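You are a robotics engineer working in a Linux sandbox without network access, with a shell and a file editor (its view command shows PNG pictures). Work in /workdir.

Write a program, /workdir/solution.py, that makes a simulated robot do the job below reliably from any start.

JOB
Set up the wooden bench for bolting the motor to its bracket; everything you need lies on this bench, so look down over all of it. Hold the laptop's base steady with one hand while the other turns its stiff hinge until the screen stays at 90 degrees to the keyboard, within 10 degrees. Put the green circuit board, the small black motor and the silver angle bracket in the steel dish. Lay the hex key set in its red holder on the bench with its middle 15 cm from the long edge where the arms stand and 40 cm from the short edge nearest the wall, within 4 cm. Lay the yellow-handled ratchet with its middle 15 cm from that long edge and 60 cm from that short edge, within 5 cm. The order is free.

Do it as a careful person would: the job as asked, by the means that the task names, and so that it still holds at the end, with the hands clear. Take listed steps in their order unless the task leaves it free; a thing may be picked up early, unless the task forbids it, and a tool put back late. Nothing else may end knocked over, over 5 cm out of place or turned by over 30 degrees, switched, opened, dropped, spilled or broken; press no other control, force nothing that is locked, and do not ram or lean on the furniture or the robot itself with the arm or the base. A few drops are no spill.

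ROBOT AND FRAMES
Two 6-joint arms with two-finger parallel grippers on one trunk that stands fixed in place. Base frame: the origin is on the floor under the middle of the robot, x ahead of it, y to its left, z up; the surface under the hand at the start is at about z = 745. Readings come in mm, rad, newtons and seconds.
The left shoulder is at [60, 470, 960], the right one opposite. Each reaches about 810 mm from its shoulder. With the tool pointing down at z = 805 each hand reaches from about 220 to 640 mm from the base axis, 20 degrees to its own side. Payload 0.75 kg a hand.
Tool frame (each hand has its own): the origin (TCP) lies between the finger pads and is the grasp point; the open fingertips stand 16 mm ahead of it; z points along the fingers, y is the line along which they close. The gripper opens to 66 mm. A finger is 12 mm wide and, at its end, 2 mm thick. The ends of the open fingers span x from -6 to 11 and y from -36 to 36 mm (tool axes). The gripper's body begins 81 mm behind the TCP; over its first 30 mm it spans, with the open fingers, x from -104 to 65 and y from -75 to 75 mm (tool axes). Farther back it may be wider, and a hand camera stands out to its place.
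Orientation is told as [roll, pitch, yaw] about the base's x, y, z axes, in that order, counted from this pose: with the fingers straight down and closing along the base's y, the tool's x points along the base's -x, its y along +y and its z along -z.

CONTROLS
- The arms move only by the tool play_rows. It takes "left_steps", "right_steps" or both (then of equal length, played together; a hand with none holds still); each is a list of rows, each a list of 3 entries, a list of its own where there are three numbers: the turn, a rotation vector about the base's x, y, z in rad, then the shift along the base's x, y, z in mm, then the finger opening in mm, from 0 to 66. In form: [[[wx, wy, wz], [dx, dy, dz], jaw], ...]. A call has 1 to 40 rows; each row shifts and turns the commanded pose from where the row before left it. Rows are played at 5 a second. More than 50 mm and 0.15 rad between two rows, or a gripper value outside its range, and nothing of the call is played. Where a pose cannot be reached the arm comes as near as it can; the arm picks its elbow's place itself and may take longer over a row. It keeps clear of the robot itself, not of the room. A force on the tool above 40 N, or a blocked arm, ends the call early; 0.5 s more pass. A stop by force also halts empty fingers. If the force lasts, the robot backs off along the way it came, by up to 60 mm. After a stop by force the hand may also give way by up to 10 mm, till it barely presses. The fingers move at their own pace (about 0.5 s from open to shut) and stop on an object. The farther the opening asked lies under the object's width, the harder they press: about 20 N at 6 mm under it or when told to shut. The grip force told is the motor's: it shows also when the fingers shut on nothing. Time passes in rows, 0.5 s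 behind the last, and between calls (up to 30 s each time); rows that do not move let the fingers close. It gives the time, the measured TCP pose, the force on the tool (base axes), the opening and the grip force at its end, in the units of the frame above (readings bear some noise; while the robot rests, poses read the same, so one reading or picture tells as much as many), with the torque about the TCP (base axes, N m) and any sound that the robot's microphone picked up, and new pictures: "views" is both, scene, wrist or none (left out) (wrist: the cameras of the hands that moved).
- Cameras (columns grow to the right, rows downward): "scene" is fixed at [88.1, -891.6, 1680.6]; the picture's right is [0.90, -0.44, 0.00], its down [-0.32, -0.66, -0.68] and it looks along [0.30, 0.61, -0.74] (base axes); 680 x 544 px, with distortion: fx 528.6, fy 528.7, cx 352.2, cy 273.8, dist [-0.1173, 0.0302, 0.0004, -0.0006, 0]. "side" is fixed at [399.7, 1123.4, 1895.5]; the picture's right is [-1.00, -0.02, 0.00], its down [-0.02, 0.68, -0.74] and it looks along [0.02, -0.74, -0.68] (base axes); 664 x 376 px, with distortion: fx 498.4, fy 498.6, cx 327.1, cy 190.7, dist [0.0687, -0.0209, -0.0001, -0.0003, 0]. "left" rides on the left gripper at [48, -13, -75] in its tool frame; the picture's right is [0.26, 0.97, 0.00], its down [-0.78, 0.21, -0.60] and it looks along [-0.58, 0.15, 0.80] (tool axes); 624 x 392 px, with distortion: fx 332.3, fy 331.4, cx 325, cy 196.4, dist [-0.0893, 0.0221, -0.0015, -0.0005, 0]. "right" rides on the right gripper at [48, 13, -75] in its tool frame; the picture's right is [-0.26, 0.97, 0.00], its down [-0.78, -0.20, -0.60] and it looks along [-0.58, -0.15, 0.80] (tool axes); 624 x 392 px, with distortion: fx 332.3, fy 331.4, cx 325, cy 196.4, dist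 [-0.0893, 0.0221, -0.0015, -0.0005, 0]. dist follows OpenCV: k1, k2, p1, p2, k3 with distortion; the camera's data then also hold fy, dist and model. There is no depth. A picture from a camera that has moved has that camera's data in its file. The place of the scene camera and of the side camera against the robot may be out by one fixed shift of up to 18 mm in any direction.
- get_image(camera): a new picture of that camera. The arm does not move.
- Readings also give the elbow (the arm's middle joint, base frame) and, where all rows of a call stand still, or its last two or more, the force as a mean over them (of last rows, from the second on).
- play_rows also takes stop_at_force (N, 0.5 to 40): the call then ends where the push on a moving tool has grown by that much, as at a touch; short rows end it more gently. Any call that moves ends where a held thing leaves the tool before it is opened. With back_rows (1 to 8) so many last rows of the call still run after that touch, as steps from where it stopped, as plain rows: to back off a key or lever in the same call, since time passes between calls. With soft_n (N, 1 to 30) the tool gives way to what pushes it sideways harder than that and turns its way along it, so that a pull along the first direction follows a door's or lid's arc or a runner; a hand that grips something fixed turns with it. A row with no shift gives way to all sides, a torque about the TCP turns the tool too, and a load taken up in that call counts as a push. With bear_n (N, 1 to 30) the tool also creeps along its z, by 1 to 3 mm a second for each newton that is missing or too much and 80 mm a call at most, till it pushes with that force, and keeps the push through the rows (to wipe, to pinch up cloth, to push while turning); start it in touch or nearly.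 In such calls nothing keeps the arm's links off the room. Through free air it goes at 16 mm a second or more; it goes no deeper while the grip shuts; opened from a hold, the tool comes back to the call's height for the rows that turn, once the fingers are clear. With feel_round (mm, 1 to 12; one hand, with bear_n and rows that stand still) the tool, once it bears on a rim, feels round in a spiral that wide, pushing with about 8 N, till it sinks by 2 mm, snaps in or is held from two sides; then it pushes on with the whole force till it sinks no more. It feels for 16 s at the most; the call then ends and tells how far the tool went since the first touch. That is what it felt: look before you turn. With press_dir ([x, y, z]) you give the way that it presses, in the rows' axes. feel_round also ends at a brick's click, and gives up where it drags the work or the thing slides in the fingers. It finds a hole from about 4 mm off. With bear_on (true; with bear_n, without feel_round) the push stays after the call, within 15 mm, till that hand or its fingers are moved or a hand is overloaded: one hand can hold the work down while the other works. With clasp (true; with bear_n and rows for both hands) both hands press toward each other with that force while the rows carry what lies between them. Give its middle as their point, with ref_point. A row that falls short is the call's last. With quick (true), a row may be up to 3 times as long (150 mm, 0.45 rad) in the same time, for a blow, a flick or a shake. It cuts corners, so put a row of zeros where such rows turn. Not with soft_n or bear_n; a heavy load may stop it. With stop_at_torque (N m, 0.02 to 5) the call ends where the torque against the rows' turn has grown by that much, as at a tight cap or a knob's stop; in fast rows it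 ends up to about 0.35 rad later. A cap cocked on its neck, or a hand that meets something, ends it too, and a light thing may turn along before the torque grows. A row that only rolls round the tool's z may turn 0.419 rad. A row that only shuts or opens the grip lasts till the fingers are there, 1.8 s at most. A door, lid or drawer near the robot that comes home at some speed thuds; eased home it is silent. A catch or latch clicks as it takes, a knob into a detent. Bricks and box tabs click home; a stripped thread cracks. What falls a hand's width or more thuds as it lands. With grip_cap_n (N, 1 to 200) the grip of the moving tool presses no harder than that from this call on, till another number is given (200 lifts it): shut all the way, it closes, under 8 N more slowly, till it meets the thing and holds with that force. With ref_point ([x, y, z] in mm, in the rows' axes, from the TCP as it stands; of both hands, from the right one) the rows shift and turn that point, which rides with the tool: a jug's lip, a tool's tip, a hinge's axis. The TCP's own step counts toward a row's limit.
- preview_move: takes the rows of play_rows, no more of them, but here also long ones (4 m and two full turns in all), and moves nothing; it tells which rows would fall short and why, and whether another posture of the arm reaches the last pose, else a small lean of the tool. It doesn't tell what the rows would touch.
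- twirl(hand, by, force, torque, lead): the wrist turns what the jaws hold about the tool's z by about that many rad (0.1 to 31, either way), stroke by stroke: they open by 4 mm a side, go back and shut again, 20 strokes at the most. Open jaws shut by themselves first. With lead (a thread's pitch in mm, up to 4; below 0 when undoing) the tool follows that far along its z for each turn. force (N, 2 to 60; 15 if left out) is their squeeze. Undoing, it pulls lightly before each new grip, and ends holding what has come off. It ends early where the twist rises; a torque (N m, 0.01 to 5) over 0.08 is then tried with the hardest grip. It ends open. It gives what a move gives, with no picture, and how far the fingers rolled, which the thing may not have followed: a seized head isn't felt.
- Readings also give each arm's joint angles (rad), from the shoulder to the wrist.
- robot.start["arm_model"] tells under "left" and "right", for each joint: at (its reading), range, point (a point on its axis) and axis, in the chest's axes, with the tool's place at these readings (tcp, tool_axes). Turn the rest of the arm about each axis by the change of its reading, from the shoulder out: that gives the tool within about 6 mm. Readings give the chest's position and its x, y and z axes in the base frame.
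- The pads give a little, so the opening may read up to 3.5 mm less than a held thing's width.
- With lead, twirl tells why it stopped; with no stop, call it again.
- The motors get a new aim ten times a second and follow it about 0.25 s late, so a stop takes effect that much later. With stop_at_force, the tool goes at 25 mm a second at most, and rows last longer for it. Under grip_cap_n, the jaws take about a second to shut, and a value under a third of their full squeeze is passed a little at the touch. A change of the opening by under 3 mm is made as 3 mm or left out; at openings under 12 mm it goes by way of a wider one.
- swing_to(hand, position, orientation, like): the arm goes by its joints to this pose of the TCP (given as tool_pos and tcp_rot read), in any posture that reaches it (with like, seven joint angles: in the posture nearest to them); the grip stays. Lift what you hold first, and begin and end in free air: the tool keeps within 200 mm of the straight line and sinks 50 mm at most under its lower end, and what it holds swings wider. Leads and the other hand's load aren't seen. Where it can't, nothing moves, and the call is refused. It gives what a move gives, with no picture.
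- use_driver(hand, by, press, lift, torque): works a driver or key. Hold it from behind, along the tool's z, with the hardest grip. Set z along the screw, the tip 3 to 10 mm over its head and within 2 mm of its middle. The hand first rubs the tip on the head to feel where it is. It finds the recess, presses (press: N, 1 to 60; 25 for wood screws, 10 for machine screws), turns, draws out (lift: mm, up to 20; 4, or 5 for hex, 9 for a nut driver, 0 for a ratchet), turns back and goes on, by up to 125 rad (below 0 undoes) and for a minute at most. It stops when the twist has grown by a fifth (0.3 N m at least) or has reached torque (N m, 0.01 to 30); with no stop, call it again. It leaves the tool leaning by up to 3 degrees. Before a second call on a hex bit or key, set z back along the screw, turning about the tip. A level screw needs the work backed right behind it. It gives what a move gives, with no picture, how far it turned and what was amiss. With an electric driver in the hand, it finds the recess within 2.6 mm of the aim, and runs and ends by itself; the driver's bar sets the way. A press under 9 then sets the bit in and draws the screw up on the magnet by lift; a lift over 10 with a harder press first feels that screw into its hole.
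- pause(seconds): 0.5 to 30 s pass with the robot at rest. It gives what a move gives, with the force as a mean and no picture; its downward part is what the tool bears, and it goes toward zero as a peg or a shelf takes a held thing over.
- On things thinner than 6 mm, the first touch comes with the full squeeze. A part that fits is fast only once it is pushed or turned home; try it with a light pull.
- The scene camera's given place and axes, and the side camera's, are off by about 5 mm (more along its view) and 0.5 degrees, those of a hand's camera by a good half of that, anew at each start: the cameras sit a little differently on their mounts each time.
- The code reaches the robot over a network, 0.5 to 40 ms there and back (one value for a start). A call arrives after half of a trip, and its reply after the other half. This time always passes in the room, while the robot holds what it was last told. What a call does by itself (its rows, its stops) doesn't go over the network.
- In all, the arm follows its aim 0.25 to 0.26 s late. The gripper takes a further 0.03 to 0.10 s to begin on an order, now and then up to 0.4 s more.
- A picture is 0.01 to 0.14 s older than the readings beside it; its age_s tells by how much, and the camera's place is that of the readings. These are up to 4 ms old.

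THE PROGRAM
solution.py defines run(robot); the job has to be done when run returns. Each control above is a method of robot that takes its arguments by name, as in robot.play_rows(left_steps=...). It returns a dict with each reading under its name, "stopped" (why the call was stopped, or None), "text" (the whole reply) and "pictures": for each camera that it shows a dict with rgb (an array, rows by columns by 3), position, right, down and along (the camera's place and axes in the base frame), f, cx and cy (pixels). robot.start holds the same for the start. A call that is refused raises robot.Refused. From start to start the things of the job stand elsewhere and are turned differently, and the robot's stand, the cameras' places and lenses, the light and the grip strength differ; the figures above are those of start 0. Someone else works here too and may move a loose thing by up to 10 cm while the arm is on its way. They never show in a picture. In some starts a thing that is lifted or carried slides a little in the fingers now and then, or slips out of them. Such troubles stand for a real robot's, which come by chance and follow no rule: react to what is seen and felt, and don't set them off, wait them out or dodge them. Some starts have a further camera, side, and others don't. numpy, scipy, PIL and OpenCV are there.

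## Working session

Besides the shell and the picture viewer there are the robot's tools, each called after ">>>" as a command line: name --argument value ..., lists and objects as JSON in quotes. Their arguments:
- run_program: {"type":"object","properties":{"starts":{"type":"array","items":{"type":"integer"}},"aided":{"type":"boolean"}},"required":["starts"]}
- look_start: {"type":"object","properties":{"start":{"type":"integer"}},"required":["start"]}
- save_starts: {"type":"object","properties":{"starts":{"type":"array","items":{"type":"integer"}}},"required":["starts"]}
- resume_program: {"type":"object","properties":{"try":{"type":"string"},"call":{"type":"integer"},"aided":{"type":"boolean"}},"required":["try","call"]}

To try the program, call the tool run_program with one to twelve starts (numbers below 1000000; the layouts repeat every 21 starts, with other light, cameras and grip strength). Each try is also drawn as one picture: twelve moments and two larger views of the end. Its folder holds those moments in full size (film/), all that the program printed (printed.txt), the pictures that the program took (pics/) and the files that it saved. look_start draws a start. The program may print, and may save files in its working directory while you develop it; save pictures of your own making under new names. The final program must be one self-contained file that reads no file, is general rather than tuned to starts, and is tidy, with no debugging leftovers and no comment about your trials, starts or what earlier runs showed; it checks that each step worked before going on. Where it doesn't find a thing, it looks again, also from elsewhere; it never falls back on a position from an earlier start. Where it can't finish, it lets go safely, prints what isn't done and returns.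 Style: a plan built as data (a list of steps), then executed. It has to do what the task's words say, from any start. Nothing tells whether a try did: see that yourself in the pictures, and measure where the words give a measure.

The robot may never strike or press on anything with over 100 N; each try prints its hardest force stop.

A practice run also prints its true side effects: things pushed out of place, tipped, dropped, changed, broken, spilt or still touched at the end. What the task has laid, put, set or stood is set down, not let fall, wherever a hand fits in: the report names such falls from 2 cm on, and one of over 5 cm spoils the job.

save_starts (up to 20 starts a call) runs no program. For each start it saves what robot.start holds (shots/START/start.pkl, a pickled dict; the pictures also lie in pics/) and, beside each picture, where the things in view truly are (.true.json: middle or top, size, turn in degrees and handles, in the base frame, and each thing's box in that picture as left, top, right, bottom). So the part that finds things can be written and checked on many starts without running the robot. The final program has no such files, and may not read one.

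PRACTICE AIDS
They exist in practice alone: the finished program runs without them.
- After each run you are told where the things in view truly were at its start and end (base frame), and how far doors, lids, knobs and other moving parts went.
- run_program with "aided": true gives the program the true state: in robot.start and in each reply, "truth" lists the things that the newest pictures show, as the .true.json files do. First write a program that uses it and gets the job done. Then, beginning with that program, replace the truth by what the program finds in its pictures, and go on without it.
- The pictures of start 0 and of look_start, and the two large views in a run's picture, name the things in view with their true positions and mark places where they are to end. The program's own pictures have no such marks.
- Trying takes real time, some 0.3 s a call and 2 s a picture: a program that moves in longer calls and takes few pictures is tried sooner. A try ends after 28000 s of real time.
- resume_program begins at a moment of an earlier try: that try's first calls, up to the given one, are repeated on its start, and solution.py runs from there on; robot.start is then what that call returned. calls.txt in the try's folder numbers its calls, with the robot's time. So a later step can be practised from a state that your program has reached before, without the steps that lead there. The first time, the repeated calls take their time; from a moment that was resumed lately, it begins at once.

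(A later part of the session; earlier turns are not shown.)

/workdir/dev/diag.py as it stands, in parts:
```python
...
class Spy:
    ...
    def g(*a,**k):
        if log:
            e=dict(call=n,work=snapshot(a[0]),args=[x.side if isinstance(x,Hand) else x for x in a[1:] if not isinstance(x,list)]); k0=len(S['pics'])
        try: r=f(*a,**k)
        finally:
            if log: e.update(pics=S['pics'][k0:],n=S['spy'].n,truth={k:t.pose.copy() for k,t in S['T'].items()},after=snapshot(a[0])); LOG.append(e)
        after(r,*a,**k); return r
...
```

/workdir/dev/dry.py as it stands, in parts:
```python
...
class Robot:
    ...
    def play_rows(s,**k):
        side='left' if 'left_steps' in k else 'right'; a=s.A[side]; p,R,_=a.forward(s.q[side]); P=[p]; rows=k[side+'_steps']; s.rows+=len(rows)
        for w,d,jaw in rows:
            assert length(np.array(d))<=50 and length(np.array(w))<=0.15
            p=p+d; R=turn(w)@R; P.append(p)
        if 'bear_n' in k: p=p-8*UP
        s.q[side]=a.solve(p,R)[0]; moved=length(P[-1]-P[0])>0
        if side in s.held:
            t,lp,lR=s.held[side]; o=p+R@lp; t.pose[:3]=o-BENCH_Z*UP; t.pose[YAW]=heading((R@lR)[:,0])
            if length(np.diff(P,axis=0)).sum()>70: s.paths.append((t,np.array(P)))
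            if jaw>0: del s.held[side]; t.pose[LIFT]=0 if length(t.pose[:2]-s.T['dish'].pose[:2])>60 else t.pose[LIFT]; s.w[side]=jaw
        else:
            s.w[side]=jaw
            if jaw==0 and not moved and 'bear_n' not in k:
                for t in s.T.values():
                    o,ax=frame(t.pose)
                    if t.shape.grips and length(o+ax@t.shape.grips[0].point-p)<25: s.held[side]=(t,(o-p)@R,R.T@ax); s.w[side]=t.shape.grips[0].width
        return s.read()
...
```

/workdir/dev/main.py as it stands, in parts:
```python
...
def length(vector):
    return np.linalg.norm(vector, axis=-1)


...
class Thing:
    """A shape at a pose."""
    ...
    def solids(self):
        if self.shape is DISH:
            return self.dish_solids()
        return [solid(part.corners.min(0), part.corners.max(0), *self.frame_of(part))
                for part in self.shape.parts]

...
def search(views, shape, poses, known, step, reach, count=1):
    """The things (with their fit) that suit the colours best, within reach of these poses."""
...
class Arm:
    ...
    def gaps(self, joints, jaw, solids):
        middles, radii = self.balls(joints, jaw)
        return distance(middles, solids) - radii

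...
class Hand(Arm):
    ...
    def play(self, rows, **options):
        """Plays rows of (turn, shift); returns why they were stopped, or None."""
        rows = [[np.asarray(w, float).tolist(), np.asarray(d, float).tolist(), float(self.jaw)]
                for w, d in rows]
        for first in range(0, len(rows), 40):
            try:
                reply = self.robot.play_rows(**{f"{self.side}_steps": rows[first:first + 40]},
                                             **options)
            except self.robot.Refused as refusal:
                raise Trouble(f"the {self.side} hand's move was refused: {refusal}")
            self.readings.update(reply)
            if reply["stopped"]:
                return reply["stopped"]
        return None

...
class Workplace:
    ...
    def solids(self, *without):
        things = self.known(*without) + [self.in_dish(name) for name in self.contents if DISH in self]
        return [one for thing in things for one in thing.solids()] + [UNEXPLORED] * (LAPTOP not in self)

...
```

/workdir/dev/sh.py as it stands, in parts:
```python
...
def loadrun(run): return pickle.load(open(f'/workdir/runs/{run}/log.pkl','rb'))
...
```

```bash
cd /workdir && cat dev/sh.py dev/env.sh dev/tr.py dev/ed.py dev/r2.py; ls runs | tail -30; cat runs/020_start17/log.txt | head -90
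```

```text
"""sh.py RUN n n ... : draws the views logged at these call counts with the state that followed (b: before)"""
from diag import *
import diag
class Fake:
    def __init__(s,pics,start): s.pics=list(pics); s.start=start
    def get_image(s,camera): return {'pictures':s.pics.pop(0)}
def loadrun(run): return pickle.load(open(f'/workdir/runs/{run}/log.pkl','rb'))
def revive(e,start,which='work'):
    w=copy.deepcopy(e[which]); w.robot=Fake(e['pics'],start); S['T']={k:Thing(SH.get(k,PLATFORM),p) for k,p in e['truth'].items()}
    return w,[{h.side:h for h in w.hands}.get(a,a) if isinstance(a,str) else a for a in e['args']]
def views(e,w):
    H={h.side:h for h in w.hands}
    return [w.covered(View(p,H[c].mount,H[c]) if c in H else View(p,w.mounts[c])) for d in e['pics'] for c,p in d.items()]
if __name__=='__main__':
    ims=[];lab=[]
    for a in sys.argv[1:]:
        if '_' in a: L,C,st=loadrun(a); continue
        es=[e for e in L if e['n']==int(a.rstrip('bt'))]; e=es[-1]
        w,_=revive(e,st,'work' if a[-1]=='b' else 'after')
        for v in views(e,w): ims.append(draw(v,list(S['T'].values()) if a[-1]=='t' else w.known(),2)); lab.append(a)
    mont(ims,3 if len(ims)>4 else 2,'/workdir/dev/m.png',624,lab)
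export OMP_NUM_THREADS=1 OPENBLAS_NUM_THREADS=1 MALLOC_TRIM_THRESHOLD_=2000000000 MALLOC_MMAP_THRESHOLD_=2000000000
import sys; sys.path.insert(0,'/workdir/dev')
from main import *
import truth as _t, pickle, glob
from util import load, loadpic
cv2.setNumThreads(1)
from mont import mont
np.set_printoptions(precision=1,suppress=True,linewidth=200,threshold=60)
SH={'board':BOARD,'motor':MOTOR,'bracket':BRACKET,'keys':HEX_KEYS,'ratchet':RATCHET,'dish':DISH,'laptop':LAPTOP,'bench':BENCH}
def tothings(P):
    return {k:Thing(SH[k],[p[0],p[1],0,p[2]+(np.pi/2 if k=='bench' else 0),p[3] if len(p)>3 else 0]) for k,p in P.items()}
def true(s):
    T=tothings(_t.layout(s)); T['platform']=Thing(PLATFORM); return T
def which(robot):
    T=_t.poses(robot.start['truth'])
    return min(range(21),key=lambda s:sum(length(_t.layout(s)[k][:2]-T[k][:2]) for k in T if k in _t.layout(s)))
def draw(v,things,k=1,blind=True):
    im=cv2.resize(v.picture['rgb'][:,:,::-1],None,fx=k,fy=k,interpolation=cv2.INTER_CUBIC)
    if blind:
        c=cv2.findContours(cv2.resize(v.blind,None,fx=k,fy=k,interpolation=0),cv2.RETR_LIST,cv2.CHAIN_APPROX_SIMPLE)[0]; cv2.drawContours(im,c,-1,(255,128,0),1)
    for o in outlines([v],things,things):
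        for u,h in zip(o.pixels,o.hits()): cv2.circle(im,(int((u[0]+.5)*k),int((u[1]+.5)*k)),1 if k>1 else 0,(255,255,0) if h>.3 else (255,0,255),-1)
    return im
def truth_of(l):
    T=true(l['layout'])
    for k,t in tothings(_t.poses(l['truth'])).items():
        if k!='laptop' or t.pose[4]: T[k]=t
    return T
def mkview(l,fault=None):
    A={s:Arm(s) for s in('left','right')}; c=l['cam']
    if c in A:
        if fault is not None: A[c].fault=fault
        p=l['read'][c][0]; v=View(l['pic'],p,A[c].plane(p),A[c].fault)
    else: v=View(l['pic'])
    for s,a in A.items(): v.cover(*a.balls(l['joints'][s],l['width'][s]))
    return v
def edit(p,*pairs):
    p='/workdir/src/'+p+'.py'; s=open(p).read()
    for a,b in pairs:
        if isinstance(a,tuple):
            i=s.index(a[0]); j=s.index(a[1],i) if a[1] else len(s); s=s[:i]+b+s[j:]
        else:
            assert a in s,a; s=s.replace(a,b)
    open(p,'w').write(s)
from sh import *
L,C,st=loadrun(sys.argv[1])
for spec in sys.argv[2:]:
  s,a,b=spec.split(':')
  for i in range(int(a)-1,int(b)):
    n,k,d=C[i]; rows=k.get(s+'_steps')
    if n=='get_image': continue
    print(i+1,[a for a in k][1:],rows and (len(rows),rows[0][2],np.sum([r[1] for r in rows],0)),d.get(s+'_tool_pos'),d.get(s+'_joint angles'),d.get(s+'_grip_width'),d.get(s+'_force'),(d.get('stopped') or '')[:50],[l[:200] for l in d['text'].split('\n') if 'sound' in l or 'short' in l or 'reach' in l])
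016_start1
016_start2
017_start0
017_start10
017_start11
017_start12
017_start6
017_start7
017_start8
017_start9
018_start13
018_start14
018_start18
018_start19
018_start20
018_start25
018_start27
018_start47
018_start66
018_start78
018_start79
018_start93
019_start17
020_start17
020_start27
020_start38
020_start79
[4 11s] furniture 2 ben:-2,1,-0° lap:-2,2,1°,lid130/130
[6 36s]   calibrate l 0.73 J[-0.4  0.5 -0.6  0.9  1.1  0.8] B[ 1. -0.  0.] [-2.9  1.8  0. ] ben:1,1,-0° lap:-1,1,1°,lid130/130
[9 45s]   calibrate r 0.74 J[ 1.7  0.3 -0.  -3.7  0.4 -1.4] B[-0.  1. -1.] [-2.9  0.   1.1] ben:0,-1,-0° lap:-2,1,1°,lid130/130
[9 45s] loose 4 dis:-2,1,0° key:-1,1,-0° boa:-2,1,0° rat:-4,1,-0° mot:-2,0,-1° bra:-2,1,-1°
[9 45s] lid holder right [574.  46. 776.] lean 50 spot [-103.3  210.     0. ] lean 80
[9 45s] !! turn the laptop's screen to 90 degrees: something lies in the laptop's way
[9 45s] lid holder right [574.  46. 776.] lean 50 spot [-103.3  210.     0. ] lean 80
[9 45s] !! turn the laptop's screen to 90 degrees: something lies in the laptop's way
[9 45s] move circuit board left final lean 27 roll 0 [339. 403.   4.] 315
[12 78s]   inspect l boa:-0,-1,-0° m 1.38 s 0.77 J[-0.6  0.4 -0.4  1.   1.1  0.4] B[2. 2. 0.]
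[14 82s]   inspect l boa:-0,-1,-0° m 1.39 s 0.72 J[-0.6  0.2 -0.3  1.   1.1  0.4] B[3. 2. 1.]
[19 92s]  took w 28.7 off [ 0.4 -0.6 -0.3]
[22 133s]   inspect l dis:-5,4,0° m 0.72 s 0.40 J[-0.8  0.1  0.   0.9  0.7  0.2] B[1. 1. 1.]
[30 147s]   inspect l dis:-4,6,0° m 0.87 s 0.61 J[-0.9  0.1  0.3  0.8  0.6  0.2] B[1. 1. 1.]
[30 147s]  put ([351.0, 392.0, 760.0], -44.0, 4, [749.0, 770.0])
[30 147s] !! put the motor in the dish: no way to reach the motor and its place
[31 153s]   let go left [328. 417. 861.] 65.8
[37 170s]   calibrate l 0.68 J[-0.6  0.  -0.2  0.5  1.2  0.7] B[1. 2. 1.] [-2.9  1.2  0. ] ben:-0,1,-0° lap:-2,3,1°,lid130/130
[40 180s]   calibrate r 0.75 J[ 1.3 -0.1  0.4 -3.7  0.5 -1.7] B[ 3.  3. -1.] [-2.9  0.   1.1] ben:0,0,-0° lap:-1,3,1°,lid130/130
[40 180s] loose 4 mot:0,1,-1°
[40 180s] !! put the motor in the dish: no way to reach the motor and its place
[45 194s]   calibrate l 0.67 J[-0.4  0.  -0.3  0.5  1.3  0.7] B[2. 3. 1.] [-2.9  1.2  0. ] ben:0,0,-0° lap:-1,3,1°,lid130/130
[48 203s]   calibrate r 0.76 J[ 1.3 -0.   0.3 -3.8  0.5 -1.7] B[ 3.  3. -1.] [-2.9  0.   1.1] ben:0,-0,-0° lap:-1,3,1°,lid130/130
[48 203s] loose 4 mot:1,1,-2°
[48 203s] move angle bracket left final lean 40 roll 0 [349. 396.  22.] 316
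[51 215s]   inspect l bra:-0,-0,-0° m 1.39 s 0.65 J[-0.3  0.1 -0.2  0.4  1.2  0.7] B[2. 3. 1.]
[53 218s]   inspect l bra:-1,-1,-0° m 1.08 s 0.42 J[-0.3  0.1 -0.3  0.4  1.2  0.8] B[ 2.  3. -0.]
[59 230s]  took w 1.9 off [1.3 0.1 0.6]
[62 272s]   inspect l dis:114,-19,0°!! m 0.32 s 0.05 J[-0.4  0.1 -0.3  0.3  1.   0.7] B[ 2.  4. -1.]
[62 272s] !! put the angle bracket in the dish: no clear way for the left hand
[67 317s]   let go left [367. 412. 787.] 13.8
[73 338s]   calibrate l 0.61 J[-0.4  0.  -0.3  0.5  1.   0.7] B[ 1.  4. -2.] [-2.9  1.2  0. ] ben:1,0,-0° lap:-1,3,1°,lid130/130
[76 347s]   calibrate r 0.71 J[ 1.2  0.   0.2 -3.8  0.6 -1.9] B[ 3.  3. -1.] [-2.9  0.   1.1] ben:0,0,-0° lap:-1,3,1°,lid130/130
[76 347s] loose 4 bra:-70,-5,171°!!
[76 347s] !! put the angle bracket in the dish: no way to reach the angle bracket and its place
[81 359s]   calibrate l 0.56 J[-0.5 -0.2 -0.   1.1  1.1  0.6] B[2. 2. 1.] [-2.9  1.2  0. ] ben:0,0,-0° lap:-1,3,1°,lid130/130
[84 368s]   calibrate r 0.68 J[ 1.2  0.1  0.2 -3.7  0.6 -1.9] B[ 3.  2. -1.] [-2.9  0.   1.1] ben:0,0,-0° lap:-1,3,1°,lid130/130
[84 368s] loose 4 bra:-67,12,132°!!
[84 368s] !! put the angle bracket in the dish: no way to reach the angle bracket and its place
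[89 380s]   calibrate l 0.63 J[-0.6 -0.2 -0.   1.2  1.1  0.7] B[2. 2. 1.] [-2.9  1.2  0. ] ben:0,0,-0° lap:-1,3,1°,lid130/130
[92 388s]   calibrate r 0.68 J[ 1.2  0.1  0.2 -3.8  0.6 -1.8] B[ 2.  2. -1.] [-2.9  0.   1.1] ben:0,0,-0° lap:-1,3,1°,lid130/130
[92 388s] loose 4 bra:-70,6,136°!!
[92 388s] lid holder right [576.  47. 776.] lean 50 spot [-103.3  210.     0. ] lean 80
[92 388s] !! turn the laptop's screen to 90 degrees: something lies in the laptop's way
[92 388s] lid holder right [576.  47. 776.] lean 50 spot [-103.3  210.     0. ] lean 80
[92 388s] !! turn the laptop's screen to 90 degrees: something lies in the laptop's way
[92 388s] move hex key set left final lean 14 roll 0 [354. 142.   0.] 0
[95 414s]   inspect l key:-0,-0,0° m 1.17 s 0.67 J[-0.7 -0.2  0.1  1.3  1.3  0.7] B[3. 2. 1.]
[97 418s]   inspect l key:-1,-0,0° m 1.08 s 0.68 J[-0.6 -0.1  0.   1.3  1.3  0.8] B[3. 2. 1.]
[102 428s]    STOP stopped in row 7 (left hand): the held thing left the tool; the commanded pose is now the measured one
[102 428s] !! lay the hex key set at its place: what the left hand held has slipped
[103 429s]   let go left [237. 101. 809.] 12.1
[109 440s]   calibrate l 0.59 J[-0.6 -0.1 -0.1  0.8  1.2  0.8] B[4. 1. 2.] [-2.9  1.2  0. ] ben:-0,0,-0° lap:-1,3,1°,lid130/130
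[112 448s]   calibrate r 0.66 J[ 1.3 -0.   0.2 -3.7  0.5 -1.9] B[ 2.  2. -2.] [-2.9  0.   1.1] ben:-0,0,-0° lap:-1,3,1°,lid130/130
[112 448s] loose 4 key:-1,1,-0°
[112 448s] move hex key set left final lean 14 roll 0 [354. 142.   0.] 0
[115 467s]   inspect l key:0,-1,1° m 1.15 s 0.69 J[-0.6  0.  -0.1  0.9  1.4  0.8] B[4. 2. 4.]
[117 470s]   inspect l key:-1,-1,1° m 1.07 s 0.68 J[-0.5  0.2 -0.1  0.9  1.4  0.8] B[3. 1. 3.]
[122 479s]  took w 35.4 off [ 1.6 -3.6  0. ]
[132 496s]   inspect l key:-1,2,-0° m 1.24 s 0.68 J[-0.6  0.1 -0.1  1.   1.5  0.8] B[3. 2. 3.]
[132 496s]  put ([357.0, 134.0, 759.0], 180.0, 0, [745.0, 773.0])
[132 496s] move ratchet right final lean 36 roll 21 [507. -12.   0.] 60
[135 510s]   inspect r rat:-3,1,-0° m 0.65 s 0.63 J[ 1.  -0.1  0.  -3.8  0.8 -2.2] B[ 1.  2. -1.]
[137 516s]   inspect r rat:-3,1,-0° m 0.75 s 0.65 J[ 1.  -0.1  0.1 -3.7  0.8 -2.2] B[ 1.  2. -1.]
[142 529s]    STOP stopped in row 8 (right hand): the held thing left the tool; the commanded pose is now the measured one
[142 529s] !! lay the ratchet at its place: what the right hand held has slipped
[143 531s]   let go right [ 612. -127.  804.] 12.1
[150 544s]   calibrate l 0.60 J[-0.6  0.1 -0.2  0.9  1.2  0.8] B[4. 1. 4.] [-2.9  1.2  0. ] ben:-0,1,-0° lap:-1,3,1°,lid130/130
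[153 553s]   calibrate r 0.64 J[ 1.   0.  -0.1 -3.7  0.7 -2.1] B[ 2.  2. -0.] [-2.9  0.   1.1] ben:-0,1,-0° lap:-1,3,1°,lid130/130
[153 553s] loose 4 rat:-3,0,-1°
[153 553s] move ratchet right final lean 29 roll 11 [507. -12.   0.] 75
[155 566s]   inspect r rat:-4,0,0° m 0.65 s 0.64 J[ 1.   0.   0.  -3.7  0.7 -2.1] B[2. 2. 1.]
[157 572s]   inspect r rat:-4,0,0° m 0.64 s 0.59 J[ 1.   0.1  0.  -3.7  0.7 -2.1] B[2. 2. 1.]
[163 586s]    STOP stopped in row 4 (right hand): the force on the tool passed its limit at 40 N (the readings are from after the
[163 586s] !! lay the ratchet at its place: the right hand was stopped: stopped in row 4 (right hand): the force on the tool passed its limit at 40 N (the readings are from after the stop); the commanded pose is now the measured one
[166 594s]   let go right [ 610. -125.  768.] 34.5
[174 609s]   calibrate l 0.61 J[-0.5  0.1 -0.2  1.   1.2  0.8] B[4. 1. 3.] [-2.9  1.2  0. ] ben:-0,1,-0° lap:-1,3,1°,lid130/130
[177 617s]   calibrate r 0.63 J[ 1.   0.1  0.  -3.8  0.6 -2.1] B[2. 2. 1.] [-2.9  0.   1.1] ben:-0,1,-0° lap:-1,3,1°,lid130/130
[177 617s] loose 4 rat:-1,0,-1°
[177 617s] move ratchet right final lean 40 roll 0 [507.   1.   0.] 90
[179 630s] !! lay the ratchet at its place: the ratchet is not where it was
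[180 635s]   let go right [532. -97. 806.] 65.5
[187 648s]   calibrate l 0.65 J[-0.6  0.1 -0.2  1.   1.2  0.8] B[4. 2. 3.] [-2.9  1.2  0. ] ben:-0,1,-0° lap:-1,3,1°,lid130/130
[190 657s]   calibrate r 0.65 J[ 1.   0.1 -0.  -3.8  0.6 -2.1] B[2. 2. 1.] [-2.9  0.   1.1] ben:-0,0,-0° lap:-1,3,1°,lid130/130
[190 657s] loose 5 rat:-2,1,-1°
[190 657s] move ratchet right final lean 40 roll 0 [507.   1.   0.] 90
[192 671s]   inspect r rat:-2,1,-0° m 0.50 s 0.51 J[ 0.9  0.1  0.  -3.7  0.5 -2.1] B[2. 2. 1.]
[194 677s]   inspect r rat:-2,1,-0° m 0.55 s 0.56 J[ 0.9  0.1  0.1 -3.7  0.6 -2.2] B[2. 2. 1.]
[200 692s]    STOP stopped in row 4 (right hand): the force on the tool passed its limit at 40 N (the readings are from after the
[200 692s] !! lay the ratchet at its place: the right hand was stopped: stopped in row 4 (right hand): the force on the tool passed its limit at 40 N (the readings are from after the stop); the commanded pose is now the measured one
```

```bash
cd /workdir && . dev/env.sh && cd dev && python sh.py 020_start17 62 22 9 && tail -n +91 ../runs/020_start17/log.txt | cut -c1-220; cat ../runs/020_start38/log.txt | cut -c1-200 | head -70
```

```text
[203 700s]   let go right [ 605. -124.  766.] 34.2
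[210 714s]   calibrate l 0.66 J[-0.6  0.1 -0.2  1.   1.1  0.8] B[4. 2. 2.] [-2.9  1.2  0. ] ben:-0,0,-0° lap:-1,3,1°,lid130/130
[213 722s]   calibrate r 0.65 J[ 0.9  0.2  0.1 -3.7  0.5 -2.1] B[2. 2. 2.] [-2.9  0.   1.1] ben:-0,0,-0° lap:-1,3,1°,lid130/130
[213 722s] loose 4 rat:-2,1,-0°
[213 722s] move ratchet right final lean 40 roll 0 [507.   1.   0.] 90
[215 735s] !! lay the ratchet at its place: the ratchet is not where it was
[220 750s]   calibrate l 0.66 J[-0.6  0.1 -0.2  1.1  1.1  0.8] B[3. 2. 2.] [-2.9  1.2  0. ] ben:-1,0,-0° lap:-1,3,1°,lid130/130
[223 758s]   calibrate r 0.64 J[ 1.   0.2  0.1 -3.7  0.6 -2.2] B[1. 2. 1.] [-2.9  0.   1.1] ben:-1,0,-0° lap:-1,3,1°,lid130/130
[223 758s] loose 5 rat:-2,1,-0°
[223 758s] move ratchet right final lean 40 roll 0 [507.   1.   0.] 90
[225 773s]   inspect r rat:-3,1,-0° m 0.57 s 0.47 J[ 1.   0.1  0.1 -3.8  0.7 -2.2] B[2. 2. 2.]
[227 779s]   inspect r rat:-1,1,-0° m 0.82 s 0.54 J[ 1.  -0.2  0.5 -3.6  0.5 -2.1] B[3. 3. 3.]
[233 793s]  took w 22.3 off [-0.3  2.5  0.7]
[234 802s]    STOP stopped in row 7 (right hand): the held thing left the tool; the commanded pose is now the measured one
[234 802s] !! lay the ratchet at its place: what the right hand held has slipped
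[235 803s]   let go right [ 585. -106.  871.] 12.1
[242 816s]   calibrate l 0.69 J[-0.5  0.1 -0.2  1.1  1.   0.7] B[3. 2. 2.] [-2.9  1.2  0. ] ben:-1,0,-0° lap:-1,3,1°,lid130/130
[245 824s]   calibrate r 0.66 J[ 1.  -0.2  0.6 -3.6  0.4 -2.1] B[4. 3. 3.] [-2.9  0.   1.1] ben:-1,0,-0° lap:-1,3,1°,lid130/130
[245 824s] loose 4 rat:-3,-1,-1°
[245 824s] move ratchet right final lean 27 roll 0 [507.   1.   0.] 90
[247 836s]   inspect r rat:-2,-0,-0° m 0.95 s 0.53 J[ 1.  -0.2  0.6 -3.6  0.4 -2.2] B[4. 3. 3.]
[249 841s]   inspect r rat:-2,-0,-0° m 0.59 s 0.50 J[ 1.  -0.2  0.6 -3.6  0.5 -2.2] B[4. 3. 3.]
[255 854s]  took w 22.3 off [0.1 1.8 0.4]
[264 871s]   inspect r rat:1,-6,-0° m 0.94 s 0.54 J[ 0.8 -0.1  0.6 -3.7  0.4 -2.2] B[4. 3. 2.]
[264 871s]  put ([506.0, 5.0, 761.0], 91.0, 0, [745.0, 777.0])
[267 878s]  measure lap:-1,3,1°,lid130/130
[269 878s]  measure key:-0,1,-1°
[271 878s]  measure rat:1,-0,-0°
[271 878s] lid holder right [557.  62. 776.] lean 50 spot [-103.3  210.     0. ] lean 80
[271 878s] !! turn the laptop's screen to 90 degrees: something lies in the laptop's way
[271 878s] lid holder right [557.  62. 776.] lean 50 spot [-103.3  210.     0. ] lean 80
[271 878s] !! turn the laptop's screen to 90 degrees: something lies in the laptop's way
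[271 878s] !! put the motor in the dish: no way to reach the motor and its place
[275 913s]   calibrate l 0.66 J[-0.4 -0.1 -0.1  0.7  1.2  0.9] B[4. 2. 2.] [-2.9  1.2  0. ] ben:-1,0,-0° lap:-1,3,1°,lid130/130
[278 922s]   calibrate r 0.63 J[ 1.  -0.1  0.6 -3.6  0.4 -2.3] B[2. 3. 2.] [-2.9  0.   1.1] ben:-1,0,-0° lap:-1,3,1°,lid130/130
[278 922s] loose 4 mot:0,-0,-1°
[278 922s] !! put the motor in the dish: no way to reach the motor and its place
[283 935s]   calibrate l 0.68 J[-0.3 -0.1 -0.1  0.6  1.3  0.9] B[4. 2. 2.] [-2.9  1.2  0. ] ben:-1,0,-0° lap:-1,3,1°,lid130/130
[286 944s]   calibrate r 0.64 J[ 1.  -0.1  0.7 -3.7  0.4 -2.3] B[2. 3. 2.] [-2.9  0.   1.1] ben:-1,0,-0° lap:-1,3,1°,lid130/130
[286 944s] loose 4 mot:-1,-0,-1°
[286 944s] !! put the angle bracket in the dish: no way to reach the angle bracket and its place
[291 957s]   calibrate l 0.60 J[-0.3 -0.2 -0.   0.9  1.5  0.9] B[5. 1. 3.] [-2.9  1.2  0. ] ben:-1,0,-0° lap:-1,3,1°,lid130/130
[294 965s]   calibrate r 0.67 J[ 1.  -0.1  0.6 -3.7  0.3 -2.2] B[2. 2. 2.] [-2.9  0.   1.1] ben:-1,0,-0° lap:-0,2,1°,lid130/130
[294 965s] loose 4 bra:-67,12,132°!!
[294 965s] !! put the angle bracket in the dish: no way to reach the angle bracket and its place
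[299 976s]   calibrate l 0.61 J[-0.4 -0.2  0.1  1.   1.5  1. ] B[5. 0. 3.] [-2.9  1.2  0. ] ben:-1,0,-0° lap:-1,2,1°,lid130/130
[302 984s]   calibrate r 0.69 J[ 1.1 -0.1  0.6 -3.7  0.3 -2.2] B[1. 3. 2.] [-2.9  0.   1.1] ben:-1,-0,-0° lap:-0,2,1°,lid130/130
[302 984s] loose 4 bra:-64,-5,159°!!
[302 984s] lid holder right [557.  62. 776.] lean 50 spot [-103.3  210.     0. ] lean 80
[302 984s] !! turn the laptop's screen to 90 degrees: something lies in the laptop's way
[302 984s] lid holder right [557.  62. 776.] lean 50 spot [-103.3  210.     0. ] lean 80
[302 984s] !! turn the laptop's screen to 90 degrees: something lies in the laptop's way
[305 995s]  measure lap:-1,2,1°,lid130/130
[307 995s]  measure key:0,-0,-1°
[309 995s]  measure rat:-1,-2,0°
[309 995s] lid holder right [557.  62. 776.] lean 50 spot [-103.3  210.     0. ] lean 80
[309 995s] !! turn the laptop's screen to 90 degrees: something lies in the laptop's way
[309 995s] lid holder right [557.  62. 776.] lean 50 spot [-103.3  210.     0. ] lean 80
[309 995s] !! turn the laptop's screen to 90 degrees: something lies in the laptop's way
[309 995s] !! put the motor in the dish: no way to reach the motor and its place
[313 1034s]   calibrate l 0.65 J[-0.3 -0.4  0.1  0.8  1.5  1. ] B[ 6. -0.  3.] [-2.9  1.2  0. ] ben:-1,-0,-0° lap:-1,2,1°,lid130/130
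[316 1042s]   calibrate r 0.66 J[ 1.  -0.1  0.7 -3.7  0.3 -2.1] B[1. 2. 1.] [-2.9  0.   1.1] ben:-1,-0,-0° lap:-1,2,1°,lid130/130
[316 1042s] loose 4 mot:0,-0,-1°
[316 1042s] !! put the motor in the dish: no way to reach the motor and its place
[321 1055s]   calibrate l 0.66 J[-0.3 -0.4  0.   0.8  1.5  1. ] B[ 6. -0.  3.] [-2.9  1.2  0. ] ben:-1,-0,-0° lap:-0,2,1°,lid130/130
[324 1064s]   calibrate r 0.67 J[ 1.  -0.1  0.6 -3.8  0.3 -2.1] B[1. 2. 1.] [-2.9  0.   1.1] ben:-1,-0,-0° lap:-0,2,1°,lid130/130
[324 1064s] loose 4 mot:-0,-1,-1°
[324 1064s] !! put the angle bracket in the dish: no way to reach the angle bracket and its place
[329 1076s]   calibrate l 0.62 J[-0.2 -0.5  0.   0.9  1.5  0.9] B[6. 0. 4.] [-2.9  1.2  0. ] ben:-1,0,-0° lap:-1,3,1°,lid130/130
[332 1084s]   calibrate r 0.67 J[ 1.  -0.1  0.6 -3.8  0.3 -2.1] B[1. 2. 2.] [-2.9  0.   1.1] ben:-1,-0,-0° lap:-0,2,1°,lid130/130
[332 1084s] loose 4 bra:-65,-5,159°!!
[332 1084s] !! put the angle bracket in the dish: no way to reach the angle bracket and its place
[337 1095s]   calibrate l 0.64 J[-0.2 -0.5  0.   0.9  1.5  1. ] B[ 6. -0.  4.] [-2.9  1.2  0. ] ben:-1,-0,-0° lap:-0,2,1°,lid130/130
[340 1104s]   calibrate r 0.67 J[ 1.  -0.1  0.6 -3.8  0.3 -2.1] B[1. 2. 1.] [-2.9  0.   1.1] ben:-1,-0,-0° lap:-0,2,1°,lid130/130
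[340 1104s] loose 4 bra:-65,-6,158°!!
[340 1104s] lid holder right [534.  80. 776.] lean 50 spot [-103.3  210.     0. ] lean 80
[340 1104s] !! turn the laptop's screen to 90 degrees: something lies in the laptop's way
[340 1104s] lid holder right [534.  80. 776.] lean 50 spot [-103.3  210.     0. ] lean 80
[340 1104s] !! turn the laptop's screen to 90 degrees: something lies in the laptop's way
[343 1114s]  measure lap:-0,2,1°,lid130/130
[345 1114s]  measure key:1,-0,-1°
[347 1114s]  measure rat:-1,-2,0°
[347 1114s] !! NOT DONE: put the angle bracket in the dish
[347 1114s] !! NOT DONE: put the motor in the dish
[347 1114s] !! NOT DONE: turn the laptop's screen to 90 degrees
[347 1114s] end; cpu 652 wall 1994
[4 11s] furniture 2 ben:-3,2,-0° lap:-2,2,1°,lid130/130
[6 37s]   calibrate l 0.74 J[-0.5  0.4 -0.7  1.1  0.9  1.1] B[-0. -2.  1.] [ 4.7  1.8 -5.5] ben:-3,2,0° lap:-5,3,1°,lid129/130
[9 45s]   calibrate r 0.66 J[ 1.7  0.2  0.3 -3.5  0.1 -1.9] B[-2.  2. -2.] [0.  2.3 1.1] ben:-2,0,-0° lap:-4,3,1°,lid129/130
[9 45s] loose 4 dis:-3,1,0° key:-0,0,-1° boa:-2,0,0° rat:-4,3,-1° mot:-3,1,-6° bra:-2,1,1°
[9 45s] lid holder right [571.  47. 776.] lean 50 spot [-103.3  210.     0. ] lean 80
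[9 45s] !! turn the laptop's screen to 90 degrees: something lies in the laptop's way
[9 45s] lid holder right [571.  47. 776.] lean 50 spot [-103.3  210.     0. ] lean 80
[9 45s] !! turn the laptop's screen to 90 degrees: something lies in the laptop's way
[9 45s] move circuit board left final lean 27 roll 0 [338. 402.   4.] 315
[12 76s]   inspect l boa:-1,-1,-0° m 1.41 s 0.82 J[-0.7  0.  -0.1  1.2  0.7  0.8] B[1. 1. 3.]
[14 81s]   inspect l boa:-0,0,1° m 1.29 s 0.63 J[-0.8  0.  -0.   1.2  0.6  0.8] B[1. 1. 3.]
[14 81s] !! put the circuit board in the dish: the circuit board lies otherwise than planned
[14 81s] move circuit board left final lean 27 roll 0 [333. 403.   4.] 315
[16 91s]   inspect l boa:-0,1,0° m 1.46 s 0.80 J[-0.8  0.   0.   1.2  0.7  0.9] B[1. 1. 3.]
[18 96s]   inspect l boa:-0,1,0° m 1.41 s 0.74 J[-0.7 -0.  -0.   1.2  0.7  0.9] B[1. 2. 3.]
[22 103s] !! put the circuit board in the dish: the fingers have missed the circuit board: they are 0 mm apart
[23 105s]   let go left [325. 188. 785.] 12.0
[24 107s] move circuit board left final lean 27 roll 0 [333. 404.   4.] 315
[26 115s]   inspect l boa:-1,1,0° m 1.48 s 0.85 J[-0.7  0.   0.1  1.2  0.7  0.8] B[1. 1. 3.]
[28 119s]   inspect l boa:-1,1,-0° m 1.42 s 0.72 J[-0.7  0.   0.1  1.2  0.7  0.8] B[2. 2. 3.]
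[32 126s] !! put the circuit board in the dish: the fingers have missed the circuit board: they are 0 mm apart
[33 128s]   let go left [326. 187. 785.] 12.0
[34 130s] move circuit board left final lean 27 roll 0 [333. 404.   4.] 315
[36 139s]   inspect l boa:-0,1,-0° m 1.45 s 0.81 J[-0.6  0.   0.   1.1  0.8  0.7] B[2. 2. 4.]
[38 142s]   inspect l boa:-0,1,-0° m 1.42 s 0.72 J[-0.6  0.   0.   1.1  0.8  0.8] B[2. 2. 4.]
[42 149s] !! put the circuit board in the dish: the fingers have missed the circuit board: they are 0 mm apart
[43 151s]   let go left [326. 187. 786.] 12.0
[44 153s] move circuit board left final lean 27 roll 0 [333. 403.   4.] 315
[46 161s]   inspect l boa:-0,1,-0° m 1.51 s 0.87 J[-0.6  0.1  0.1  1.1  0.8  0.8] B[2. 2. 3.]
[48 165s]   inspect l boa:-1,1,-0° m 1.40 s 0.76 J[-0.6 -0.   0.   1.1  0.9  0.8] B[2. 2. 3.]
[52 172s] !! put the circuit board in the dish: the fingers have missed the circuit board: they are 0 mm apart
[53 173s]   let go left [325. 186. 786.] 12.0
[54 175s] move circuit board left final lean 27 roll 0 [333. 403.   4.] 315
[56 184s]   inspect l boa:-1,1,-0° m 1.47 s 0.83 J[-0.4  0.   0.   1.1  0.9  0.7] B[2. 2. 3.]
[58 188s]   inspect l boa:-1,1,-0° m 1.38 s 0.71 J[-0.4  0.1  0.1  1.2  0.9  0.7] B[2. 2. 3.]
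[62 195s] !! put the circuit board in the dish: the fingers have missed the circuit board: they are 0 mm apart
[63 197s]   let go left [325. 187. 785.] 12.0
[64 199s] move circuit board left relay lean 14 roll 0 [340.  25.   0.] 240
[66 212s]   inspect l boa:-2,1,-0° m 1.38 s 0.87 J[-0.4  0.   0.   0.5  1.2  1.4] B[-1.  2.  4.]
[68 216s]   inspect l boa:-2,1,-0° m 1.45 s 0.79 J[-0.5  0.  -0.   0.5  1.1  1.4] B[-1.  2.  4.]
[73 226s]  took w 29.0 off [ 2.9 -4.8  1.4]
[83 247s]   inspect l boa:-1,-0,-1° m 1.42 s 0.88 J[-0.5 -0.2 -0.1  0.7  1.   1.2] B[-0.  2.  3.]
[83 247s]  put ([337.0, 26.0, 754.0], -118.0, 0, [745.0, 763.0])
[83 247s] move circuit board left final lean 27 roll 0 [335. 403.   4.] 315
[85 261s]   inspect l boa:-1,-0,-1° m 1.49 s 0.81 J[-0.3 -0.1 -0.1  0.6  1.3  1.2] B[1. 3. 3.]
[87 265s]   inspect l boa:-1,-0,-1° m 1.43 s 0.71 J[-0.3 -0.1 -0.1  0.6  1.3  1.2] B[1. 3. 2.]
[92 275s]  took w 29.0 off [ 0.2  2.2 -0.6]
[94 312s]   inspect l dis:-5,1,0° m 0.77 s 0.59 J[-0.5 -0.5  0.6  0.5  1.3  1.1] B[ 0.  1. -1.]
[102 326s]   inspect l dis:-8,1,0° m 0.89 s 0.45 J[-0.3 -0.6  0.7  0.5  1.3  1.1] B[ 1.  1. -1.]
[102 326s]  put ([347.0, 399.0, 760.0], -46.0, 4, [749.0, 770.0])
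[102 326s] !! put the motor in the dish: no way to reach the motor and its place
[103 329s]   let go left [325. 416. 863.] 65.9
[109 347s]   calibrate l 0.66 J[-0.4 -0.6  0.7  0.3  1.2  1.2] B[ 2.  0. -0.] [ 4.7  1.2 -4.4] ben:-2,1,-0° lap:-4,4,1°,lid130/130
[112 356s]   calibrate r 0.61 J[ 1.2 -0.4  0.8 -3.4  0.4 -2.4] B[ 4.  5. -1.] [-0.6  2.3  1.1] ben:-0,-0,-0° lap:-3,4,1°,lid130/130
[112 356s] loose 4 mot:1,1,-2°
[112 356s] !! put the motor in the dish: no way to reach the motor and its place
[117 369s]   calibrate l 0.68 J[-0.3 -0.6  0.6  0.2  1.2  1.2] B[ 3.  1. -0.] [ 4.7  1.2 -4.4] ben:-0,-0,-0° lap:-3,4,1°,lid130/130
[120 378s]   calibrate r 0.60 J[ 1.3 -0.3  0.7 -3.5  0.5 -2.4] B[ 4.  6. -2.] [0.  2.3 0. ] ben:-0,0,-0° lap:-3,4,1°,lid130/130
[120 378s] loose 4 mot:-0,1,-4°
[120 378s] move angle bracket left final lean 40 roll 0 [342. 403.  22.] 315
[123 390s]   inspect l bra:-1,0,-0° m 1.42 s 0.65 J[-0.2 -0.6  0.7  0.2  1.1  1.3] B[3. 2. 0.]
[125 394s]   inspect l bra:-1,-0,-0° m 1.11 s 0.68 J[-0.2 -0.6  0.7  0.2  1.1  1.4] B[ 4.  1. -0.]
[130 404s]  took w 2.1 off [-0.8 -0.3 -1.1]
[133 445s]   inspect l dis:132,3,0°!! m 0.37 s 0.03 J[-0.2 -0.5  0.7  0.4  1.1  1.6] B[4. 1. 1.]
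[134 448s]    STOP stopped in row 7 (left hand): the force on the tool passed its limit at 40 N (the readings are from after the 
[135 451s]    STOP stopped in row 7 (left hand): the force on the tool passed its limit at 40 N (the readings are from after the 
[145 505s]   inspect l bra:-1,-0,-0° m 1.45 s 0.83 J[-0.  -0.4  0.8  0.4  1.   1.6] B[4. 1. 1.]
[145 505s]  put ([484.0, 109.0, 760.0], -7.0, 0, [745.0, 775.0])
[145 505s] !! put the angle bracket in the dish: the left hand was stopped: stopped in row 7 (left hand): the force on the tool passed its limit at 40 N (the readings are from after the stop); the com
[145 505s] !! put the angle bracket in the dish: no way to reach the angle bracket and its place
```

View /workdir/dev/m.png

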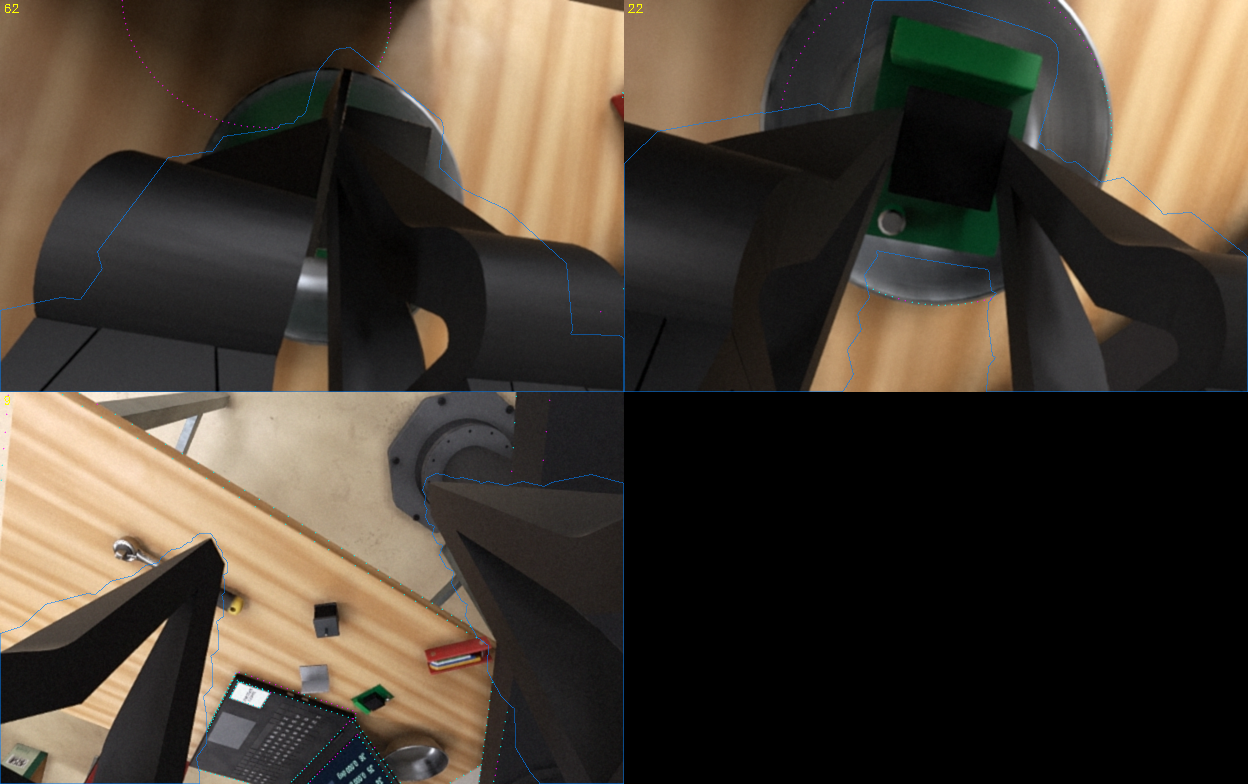

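```bash
cd /workdir && . dev/env.sh && cd dev && cat > j1.py <<'E'
from sh import *
import os
for run in sorted(os.listdir('../runs')):
    try: L,C,st=loadrun(run)
    except Exception as e: print(run,'unreadable',type(e).__name__); continue
    out=[]
    for a,b in zip(L,L[1:]):
        for k in b['truth']:
            d=b['truth'][k]-a['truth'][k]
            if k=='dish' and length(d[:2])>4: out.append(f"{k}@{b['n']}:{length(d[:2]):.0f}")
    print(run,out,[ (e['n']) for e in L if e['call']=='inspect' and e['args'][1].name=='dish' and len([h for h in e['work'].hands if len(h.load)])])
E
python j1.py; grep -h "dis:" ../runs/01[678]*/log.txt ../runs/020*/log.txt | grep inspect | awk '{print $5,$7,$9}' | sort -k2,2n | head -40 | tr '\n' ';'; du -sh ../runs; df -h /workdir | tail -1
```

```text
016_start1 [] [41, 81, 132]
016_start2 [] [70, 135, 188]
017_start0 [] [43, 83, 129]
017_start10 [] [38, 79, 127]
017_start11 [] [41, 92, 133]
017_start12 ['dish@51:8'] [43, 82, 121]
017_start6 ['dish@48:7'] [40, 60]
017_start7 ['dish@47:7'] [39, 80, 143]
017_start8 [] [44, 92, 132]
017_start9 [] [40, 61]
018_start13 [] [39, 79, 123]
018_start14 ['dish@50:5'] [42, 82, 101]
018_start18 [] [50, 72, 91]
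018_start19 ['dish@60:11'] [51, 92, 114]
018_start20 [] [40, 84, 124]
018_start25 ['dish@48:5'] [40, 81, 120]
018_start27 [] [194, 259, 278]
018_start47 ['dish@47:4'] [39, 59, 78]
018_start66 [] [115, 156, 176]
018_start78 ['dish@111:4'] [62, 103, 122]
018_start79 [] [43, 234]
018_start93 [] [41, 62, 81]
019_start17 unreadable FileNotFoundError
020_start17 ['dish@30:14'] [22, 62]
020_start27 ['dish@53:5'] [45, 65, 84]
020_start38 ['dish@102:9'] [94, 133, 240, 242, 261]
020_start79 unreadable FileNotFoundError
dis:114,-19,0°!! 0.32 0.05;dis:132,3,0°!! 0.37 0.03;dis:-4,-1,0° 0.41 0.31;dis:-0,1,0° 0.44 0.31;dis:-1,0,0° 0.46 0.48;dis:-4,2,0° 0.46 0.37;dis:1,9,0° 0.47 0.58;dis:2,3,0° 0.53 0.45;dis:-2,-5,0° 0.55 0.46;dis:1,-1,0° 0.55 0.48;dis:3,0,0° 0.55 0.71;dis:-5,-0,0° 0.56 0.71;dis:5,3,0° 0.56 0.41;dis:-2,1,0° 0.61 0.67;dis:-6,2,0° 0.61 0.29;dis:-1,-2,0° 0.62 0.65;dis:2,5,0° 0.62 0.58;dis:-1,-2,0° 0.63 0.38;dis:2,2,0° 0.64 0.50;dis:3,5,0° 0.64 0.60;dis:-0,2,0° 0.65 0.53;dis:-1,0,0° 0.65 0.30;dis:-1,-3,0° 0.66 0.44;dis:-1,3,0° 0.66 0.77;dis:-5,-2,0° 0.66 0.64;dis:-4,-1,0° 0.68 0.44;dis:0,-3,0° 0.68 0.42;dis:3,-1,0° 0.68 0.64;dis:3,6,0° 0.68 0.51;dis:-2,0,0° 0.70 0.52;dis:-4,2,0° 0.70 0.60;dis:-2,-2,0° 0.72 0.79;dis:-2,3,0° 0.72 0.69;dis:-5,4,0° 0.72 0.40;dis:-0,-2,0° 0.73 0.59;dis:-2,3,0° 0.73 0.50;dis:-0,5,0° 0.74 0.45;dis:-3,-2,0° 0.74 0.68;dis:-1,-3,0° 0.75 0.26;dis:-3,1,0° 0.75 0.61;4.9G	../runs
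/dev/vda        252G  7.9G   74G  10% /
```

```bash
cd /workdir && . dev/env.sh && cd dev && cat > j2.py <<'E'
from sh import *
import os,re,collections
pl=Thing(PLATFORM).solids(); A={s:Arm(s) for s in('left','right')}
ok=[]; kinds=collections.Counter()
for run in sorted(os.listdir('../runs')):
    try: L,C,st=loadrun(run)
    except Exception as e: continue
    for i,(n,k,d) in enumerate(C):
        if n!='play_rows': continue
        s='left' if 'left_steps' in k else 'right'
        q=np.delete(d[s+'_joint angles'],2); g=A[s].gaps(q,d[s+'_grip_width'],pl)
        ls=[l for l in d['text'].split('\n') if re.search("short|body|reach|itself|other arm",l)]
        for l in ls: kinds[re.sub(r'[\d.]+','#',l)[:200]]+=1
        j=g.argmin()-FINGER_BALLS
        if any('body' in l for l in ls): print(run,i+1,s,np.round(d[s+'_tool_pos']),q.round(2).tolist(),f'gap {g.min():.0f} ball {j}',ls[0][:100])
        elif g.min()<32: ok.append((round(g.min()),int(j),run,i+1,s,np.round(d[s+'_tool_pos']).tolist()))
for o in sorted(ok)[:40]: print(o)
for k,v in kinds.most_common(20): print(v,k)
E
python j2.py
```

```text
020_start38 20 left [323. 179. 784.] [1.07, 0.47, 2.02, -0.74, 0.74, -1.08] gap -2 ball 10 left hand out of reach, approached as far as the arm can: row 3 (row 3: the arm would meet the robot
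020_start38 21 left [323. 180. 784.] [1.07, 0.47, 2.02, -0.74, 0.74, -1.08] gap -2 ball 10 left hand out of reach, approached as far as the arm can: row 2 (row 2: the arm would meet the robot
020_start38 30 left [324. 178. 784.] [1.07, 0.47, 2.02, -0.75, 0.74, -1.07] gap -1 ball 10 left hand out of reach, approached as far as the arm can: row 2 (row 2: the arm would meet the robot
020_start38 31 left [324. 178. 784.] [1.07, 0.47, 2.02, -0.75, 0.74, -1.07] gap -1 ball 10 left hand out of reach, approached as far as the arm can: row 2 (row 2: the arm would meet the robot
020_start38 40 left [323. 179. 784.] [1.07, 0.47, 2.02, -0.75, 0.73, -1.08] gap -2 ball 10 left hand out of reach, approached as far as the arm can: row 2 (row 2: the arm would meet the robot
020_start38 41 left [323. 179. 784.] [1.07, 0.47, 2.02, -0.75, 0.73, -1.08] gap -2 ball 10 left hand out of reach, approached as far as the arm can: row 2 (row 2: the arm would meet the robot
020_start38 50 left [321. 179. 784.] [1.07, 0.47, 2.03, -0.74, 0.73, -1.07] gap -4 ball 10 left hand out of reach, approached as far as the arm can: row 2 (row 2: the arm would meet the robot
020_start38 51 left [321. 179. 784.] [1.07, 0.47, 2.03, -0.74, 0.73, -1.07] gap -5 ball 10 left hand out of reach, approached as far as the arm can: row 2 (row 2: the arm would meet the robot
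020_start38 60 left [323. 179. 785.] [1.07, 0.47, 2.03, -0.75, 0.73, -1.08] gap -2 ball 10 left hand out of reach, approached as far as the arm can: row 3 (row 3: the arm would meet the robot
020_start38 61 left [323. 179. 784.] [1.07, 0.47, 2.03, -0.75, 0.73, -1.08] gap -2 ball 10 left hand out of reach, approached as far as the arm can: row 2 (row 2: the arm would meet the robot
(-5, 10, '020_start38', 49, 'left', [320.0, 179.0, 784.0])
(-4, 10, '020_start38', 52, 'left', [322.0, 178.0, 783.0])
(-3, 10, '020_start38', 22, 'left', [322.0, 180.0, 782.0])
(-3, 10, '020_start38', 23, 'left', [322.0, 181.0, 782.0])
(-3, 10, '020_start38', 29, 'left', [322.0, 180.0, 784.0])
(-3, 10, '020_start38', 53, 'left', [322.0, 178.0, 783.0])
(-2, 10, '020_start38', 19, 'left', [322.0, 179.0, 787.0])
(-2, 10, '020_start38', 32, 'left', [324.0, 179.0, 784.0])
(-2, 10, '020_start38', 33, 'left', [324.0, 179.0, 784.0])
(-2, 10, '020_start38', 39, 'left', [322.0, 178.0, 785.0])
(-2, 10, '020_start38', 42, 'left', [324.0, 179.0, 783.0])
(-2, 10, '020_start38', 43, 'left', [324.0, 179.0, 783.0])
(-2, 10, '020_start38', 59, 'left', [322.0, 179.0, 788.0])
(-2, 10, '020_start38', 62, 'left', [323.0, 180.0, 784.0])
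(-2, 10, '020_start38', 63, 'left', [323.0, 180.0, 784.0])
(-1, 10, '020_start38', 57, 'left', [310.0, 181.0, 804.0])
(0, 10, '020_start38', 17, 'left', [311.0, 177.0, 805.0])
(0, 10, '020_start38', 47, 'left', [310.0, 180.0, 805.0])
(2, 10, '020_start38', 27, 'left', [310.0, 178.0, 807.0])
(2, 10, '020_start38', 37, 'left', [312.0, 177.0, 807.0])
(4, 5, '018_start78', 138, 'right', [224.0, 20.0, 764.0])
(5, 5, '018_start78', 139, 'right', [224.0, 21.0, 765.0])
(8, -30, '018_start25', 135, 'left', [234.0, 266.0, 768.0])
(8, -30, '018_start78', 137, 'right', [227.0, 16.0, 770.0])
(8, 10, '020_start38', 44, 'left', [310.0, 169.0, 816.0])
(8, 10, '020_start38', 54, 'left', [305.0, 173.0, 816.0])
(9, 5, '018_start25', 136, 'left', [234.0, 268.0, 768.0])
(10, 10, '020_start38', 24, 'left', [310.0, 168.0, 818.0])
(10, 10, '020_start38', 64, 'left', [309.0, 170.0, 818.0])
(11, -30, '018_start25', 134, 'left', [235.0, 262.0, 775.0])
(12, 5, '017_start10', 56, 'right', [242.0, -271.0, 772.0])
(12, 5, '017_start10', 57, 'right', [242.0, -272.0, 772.0])
(12, 10, '020_start38', 34, 'left', [310.0, 167.0, 819.0])
(15, -29, '018_start78', 136, 'right', [232.0, 9.0, 781.0])
(15, 0, '017_start10', 34, 'left', [229.0, -4.0, 772.0])
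(15, 0, '018_start79', 270, 'left', [259.0, 299.0, 770.0])
(15, 14, '018_start66', 182, 'left', [276.0, 203.0, 843.0])
(15, 14, '018_start66', 183, 'left', [274.0, 203.0, 843.0])
(16, -28, '017_start10', 55, 'right', [244.0, -268.0, 779.0])
(16, -3, '017_start10', 33, 'left', [230.0, -0.0, 778.0])
10 left hand out of reach, approached as far as the arm can: row # (row #: the arm would meet the robot's body; short by # mm and # rad)
```

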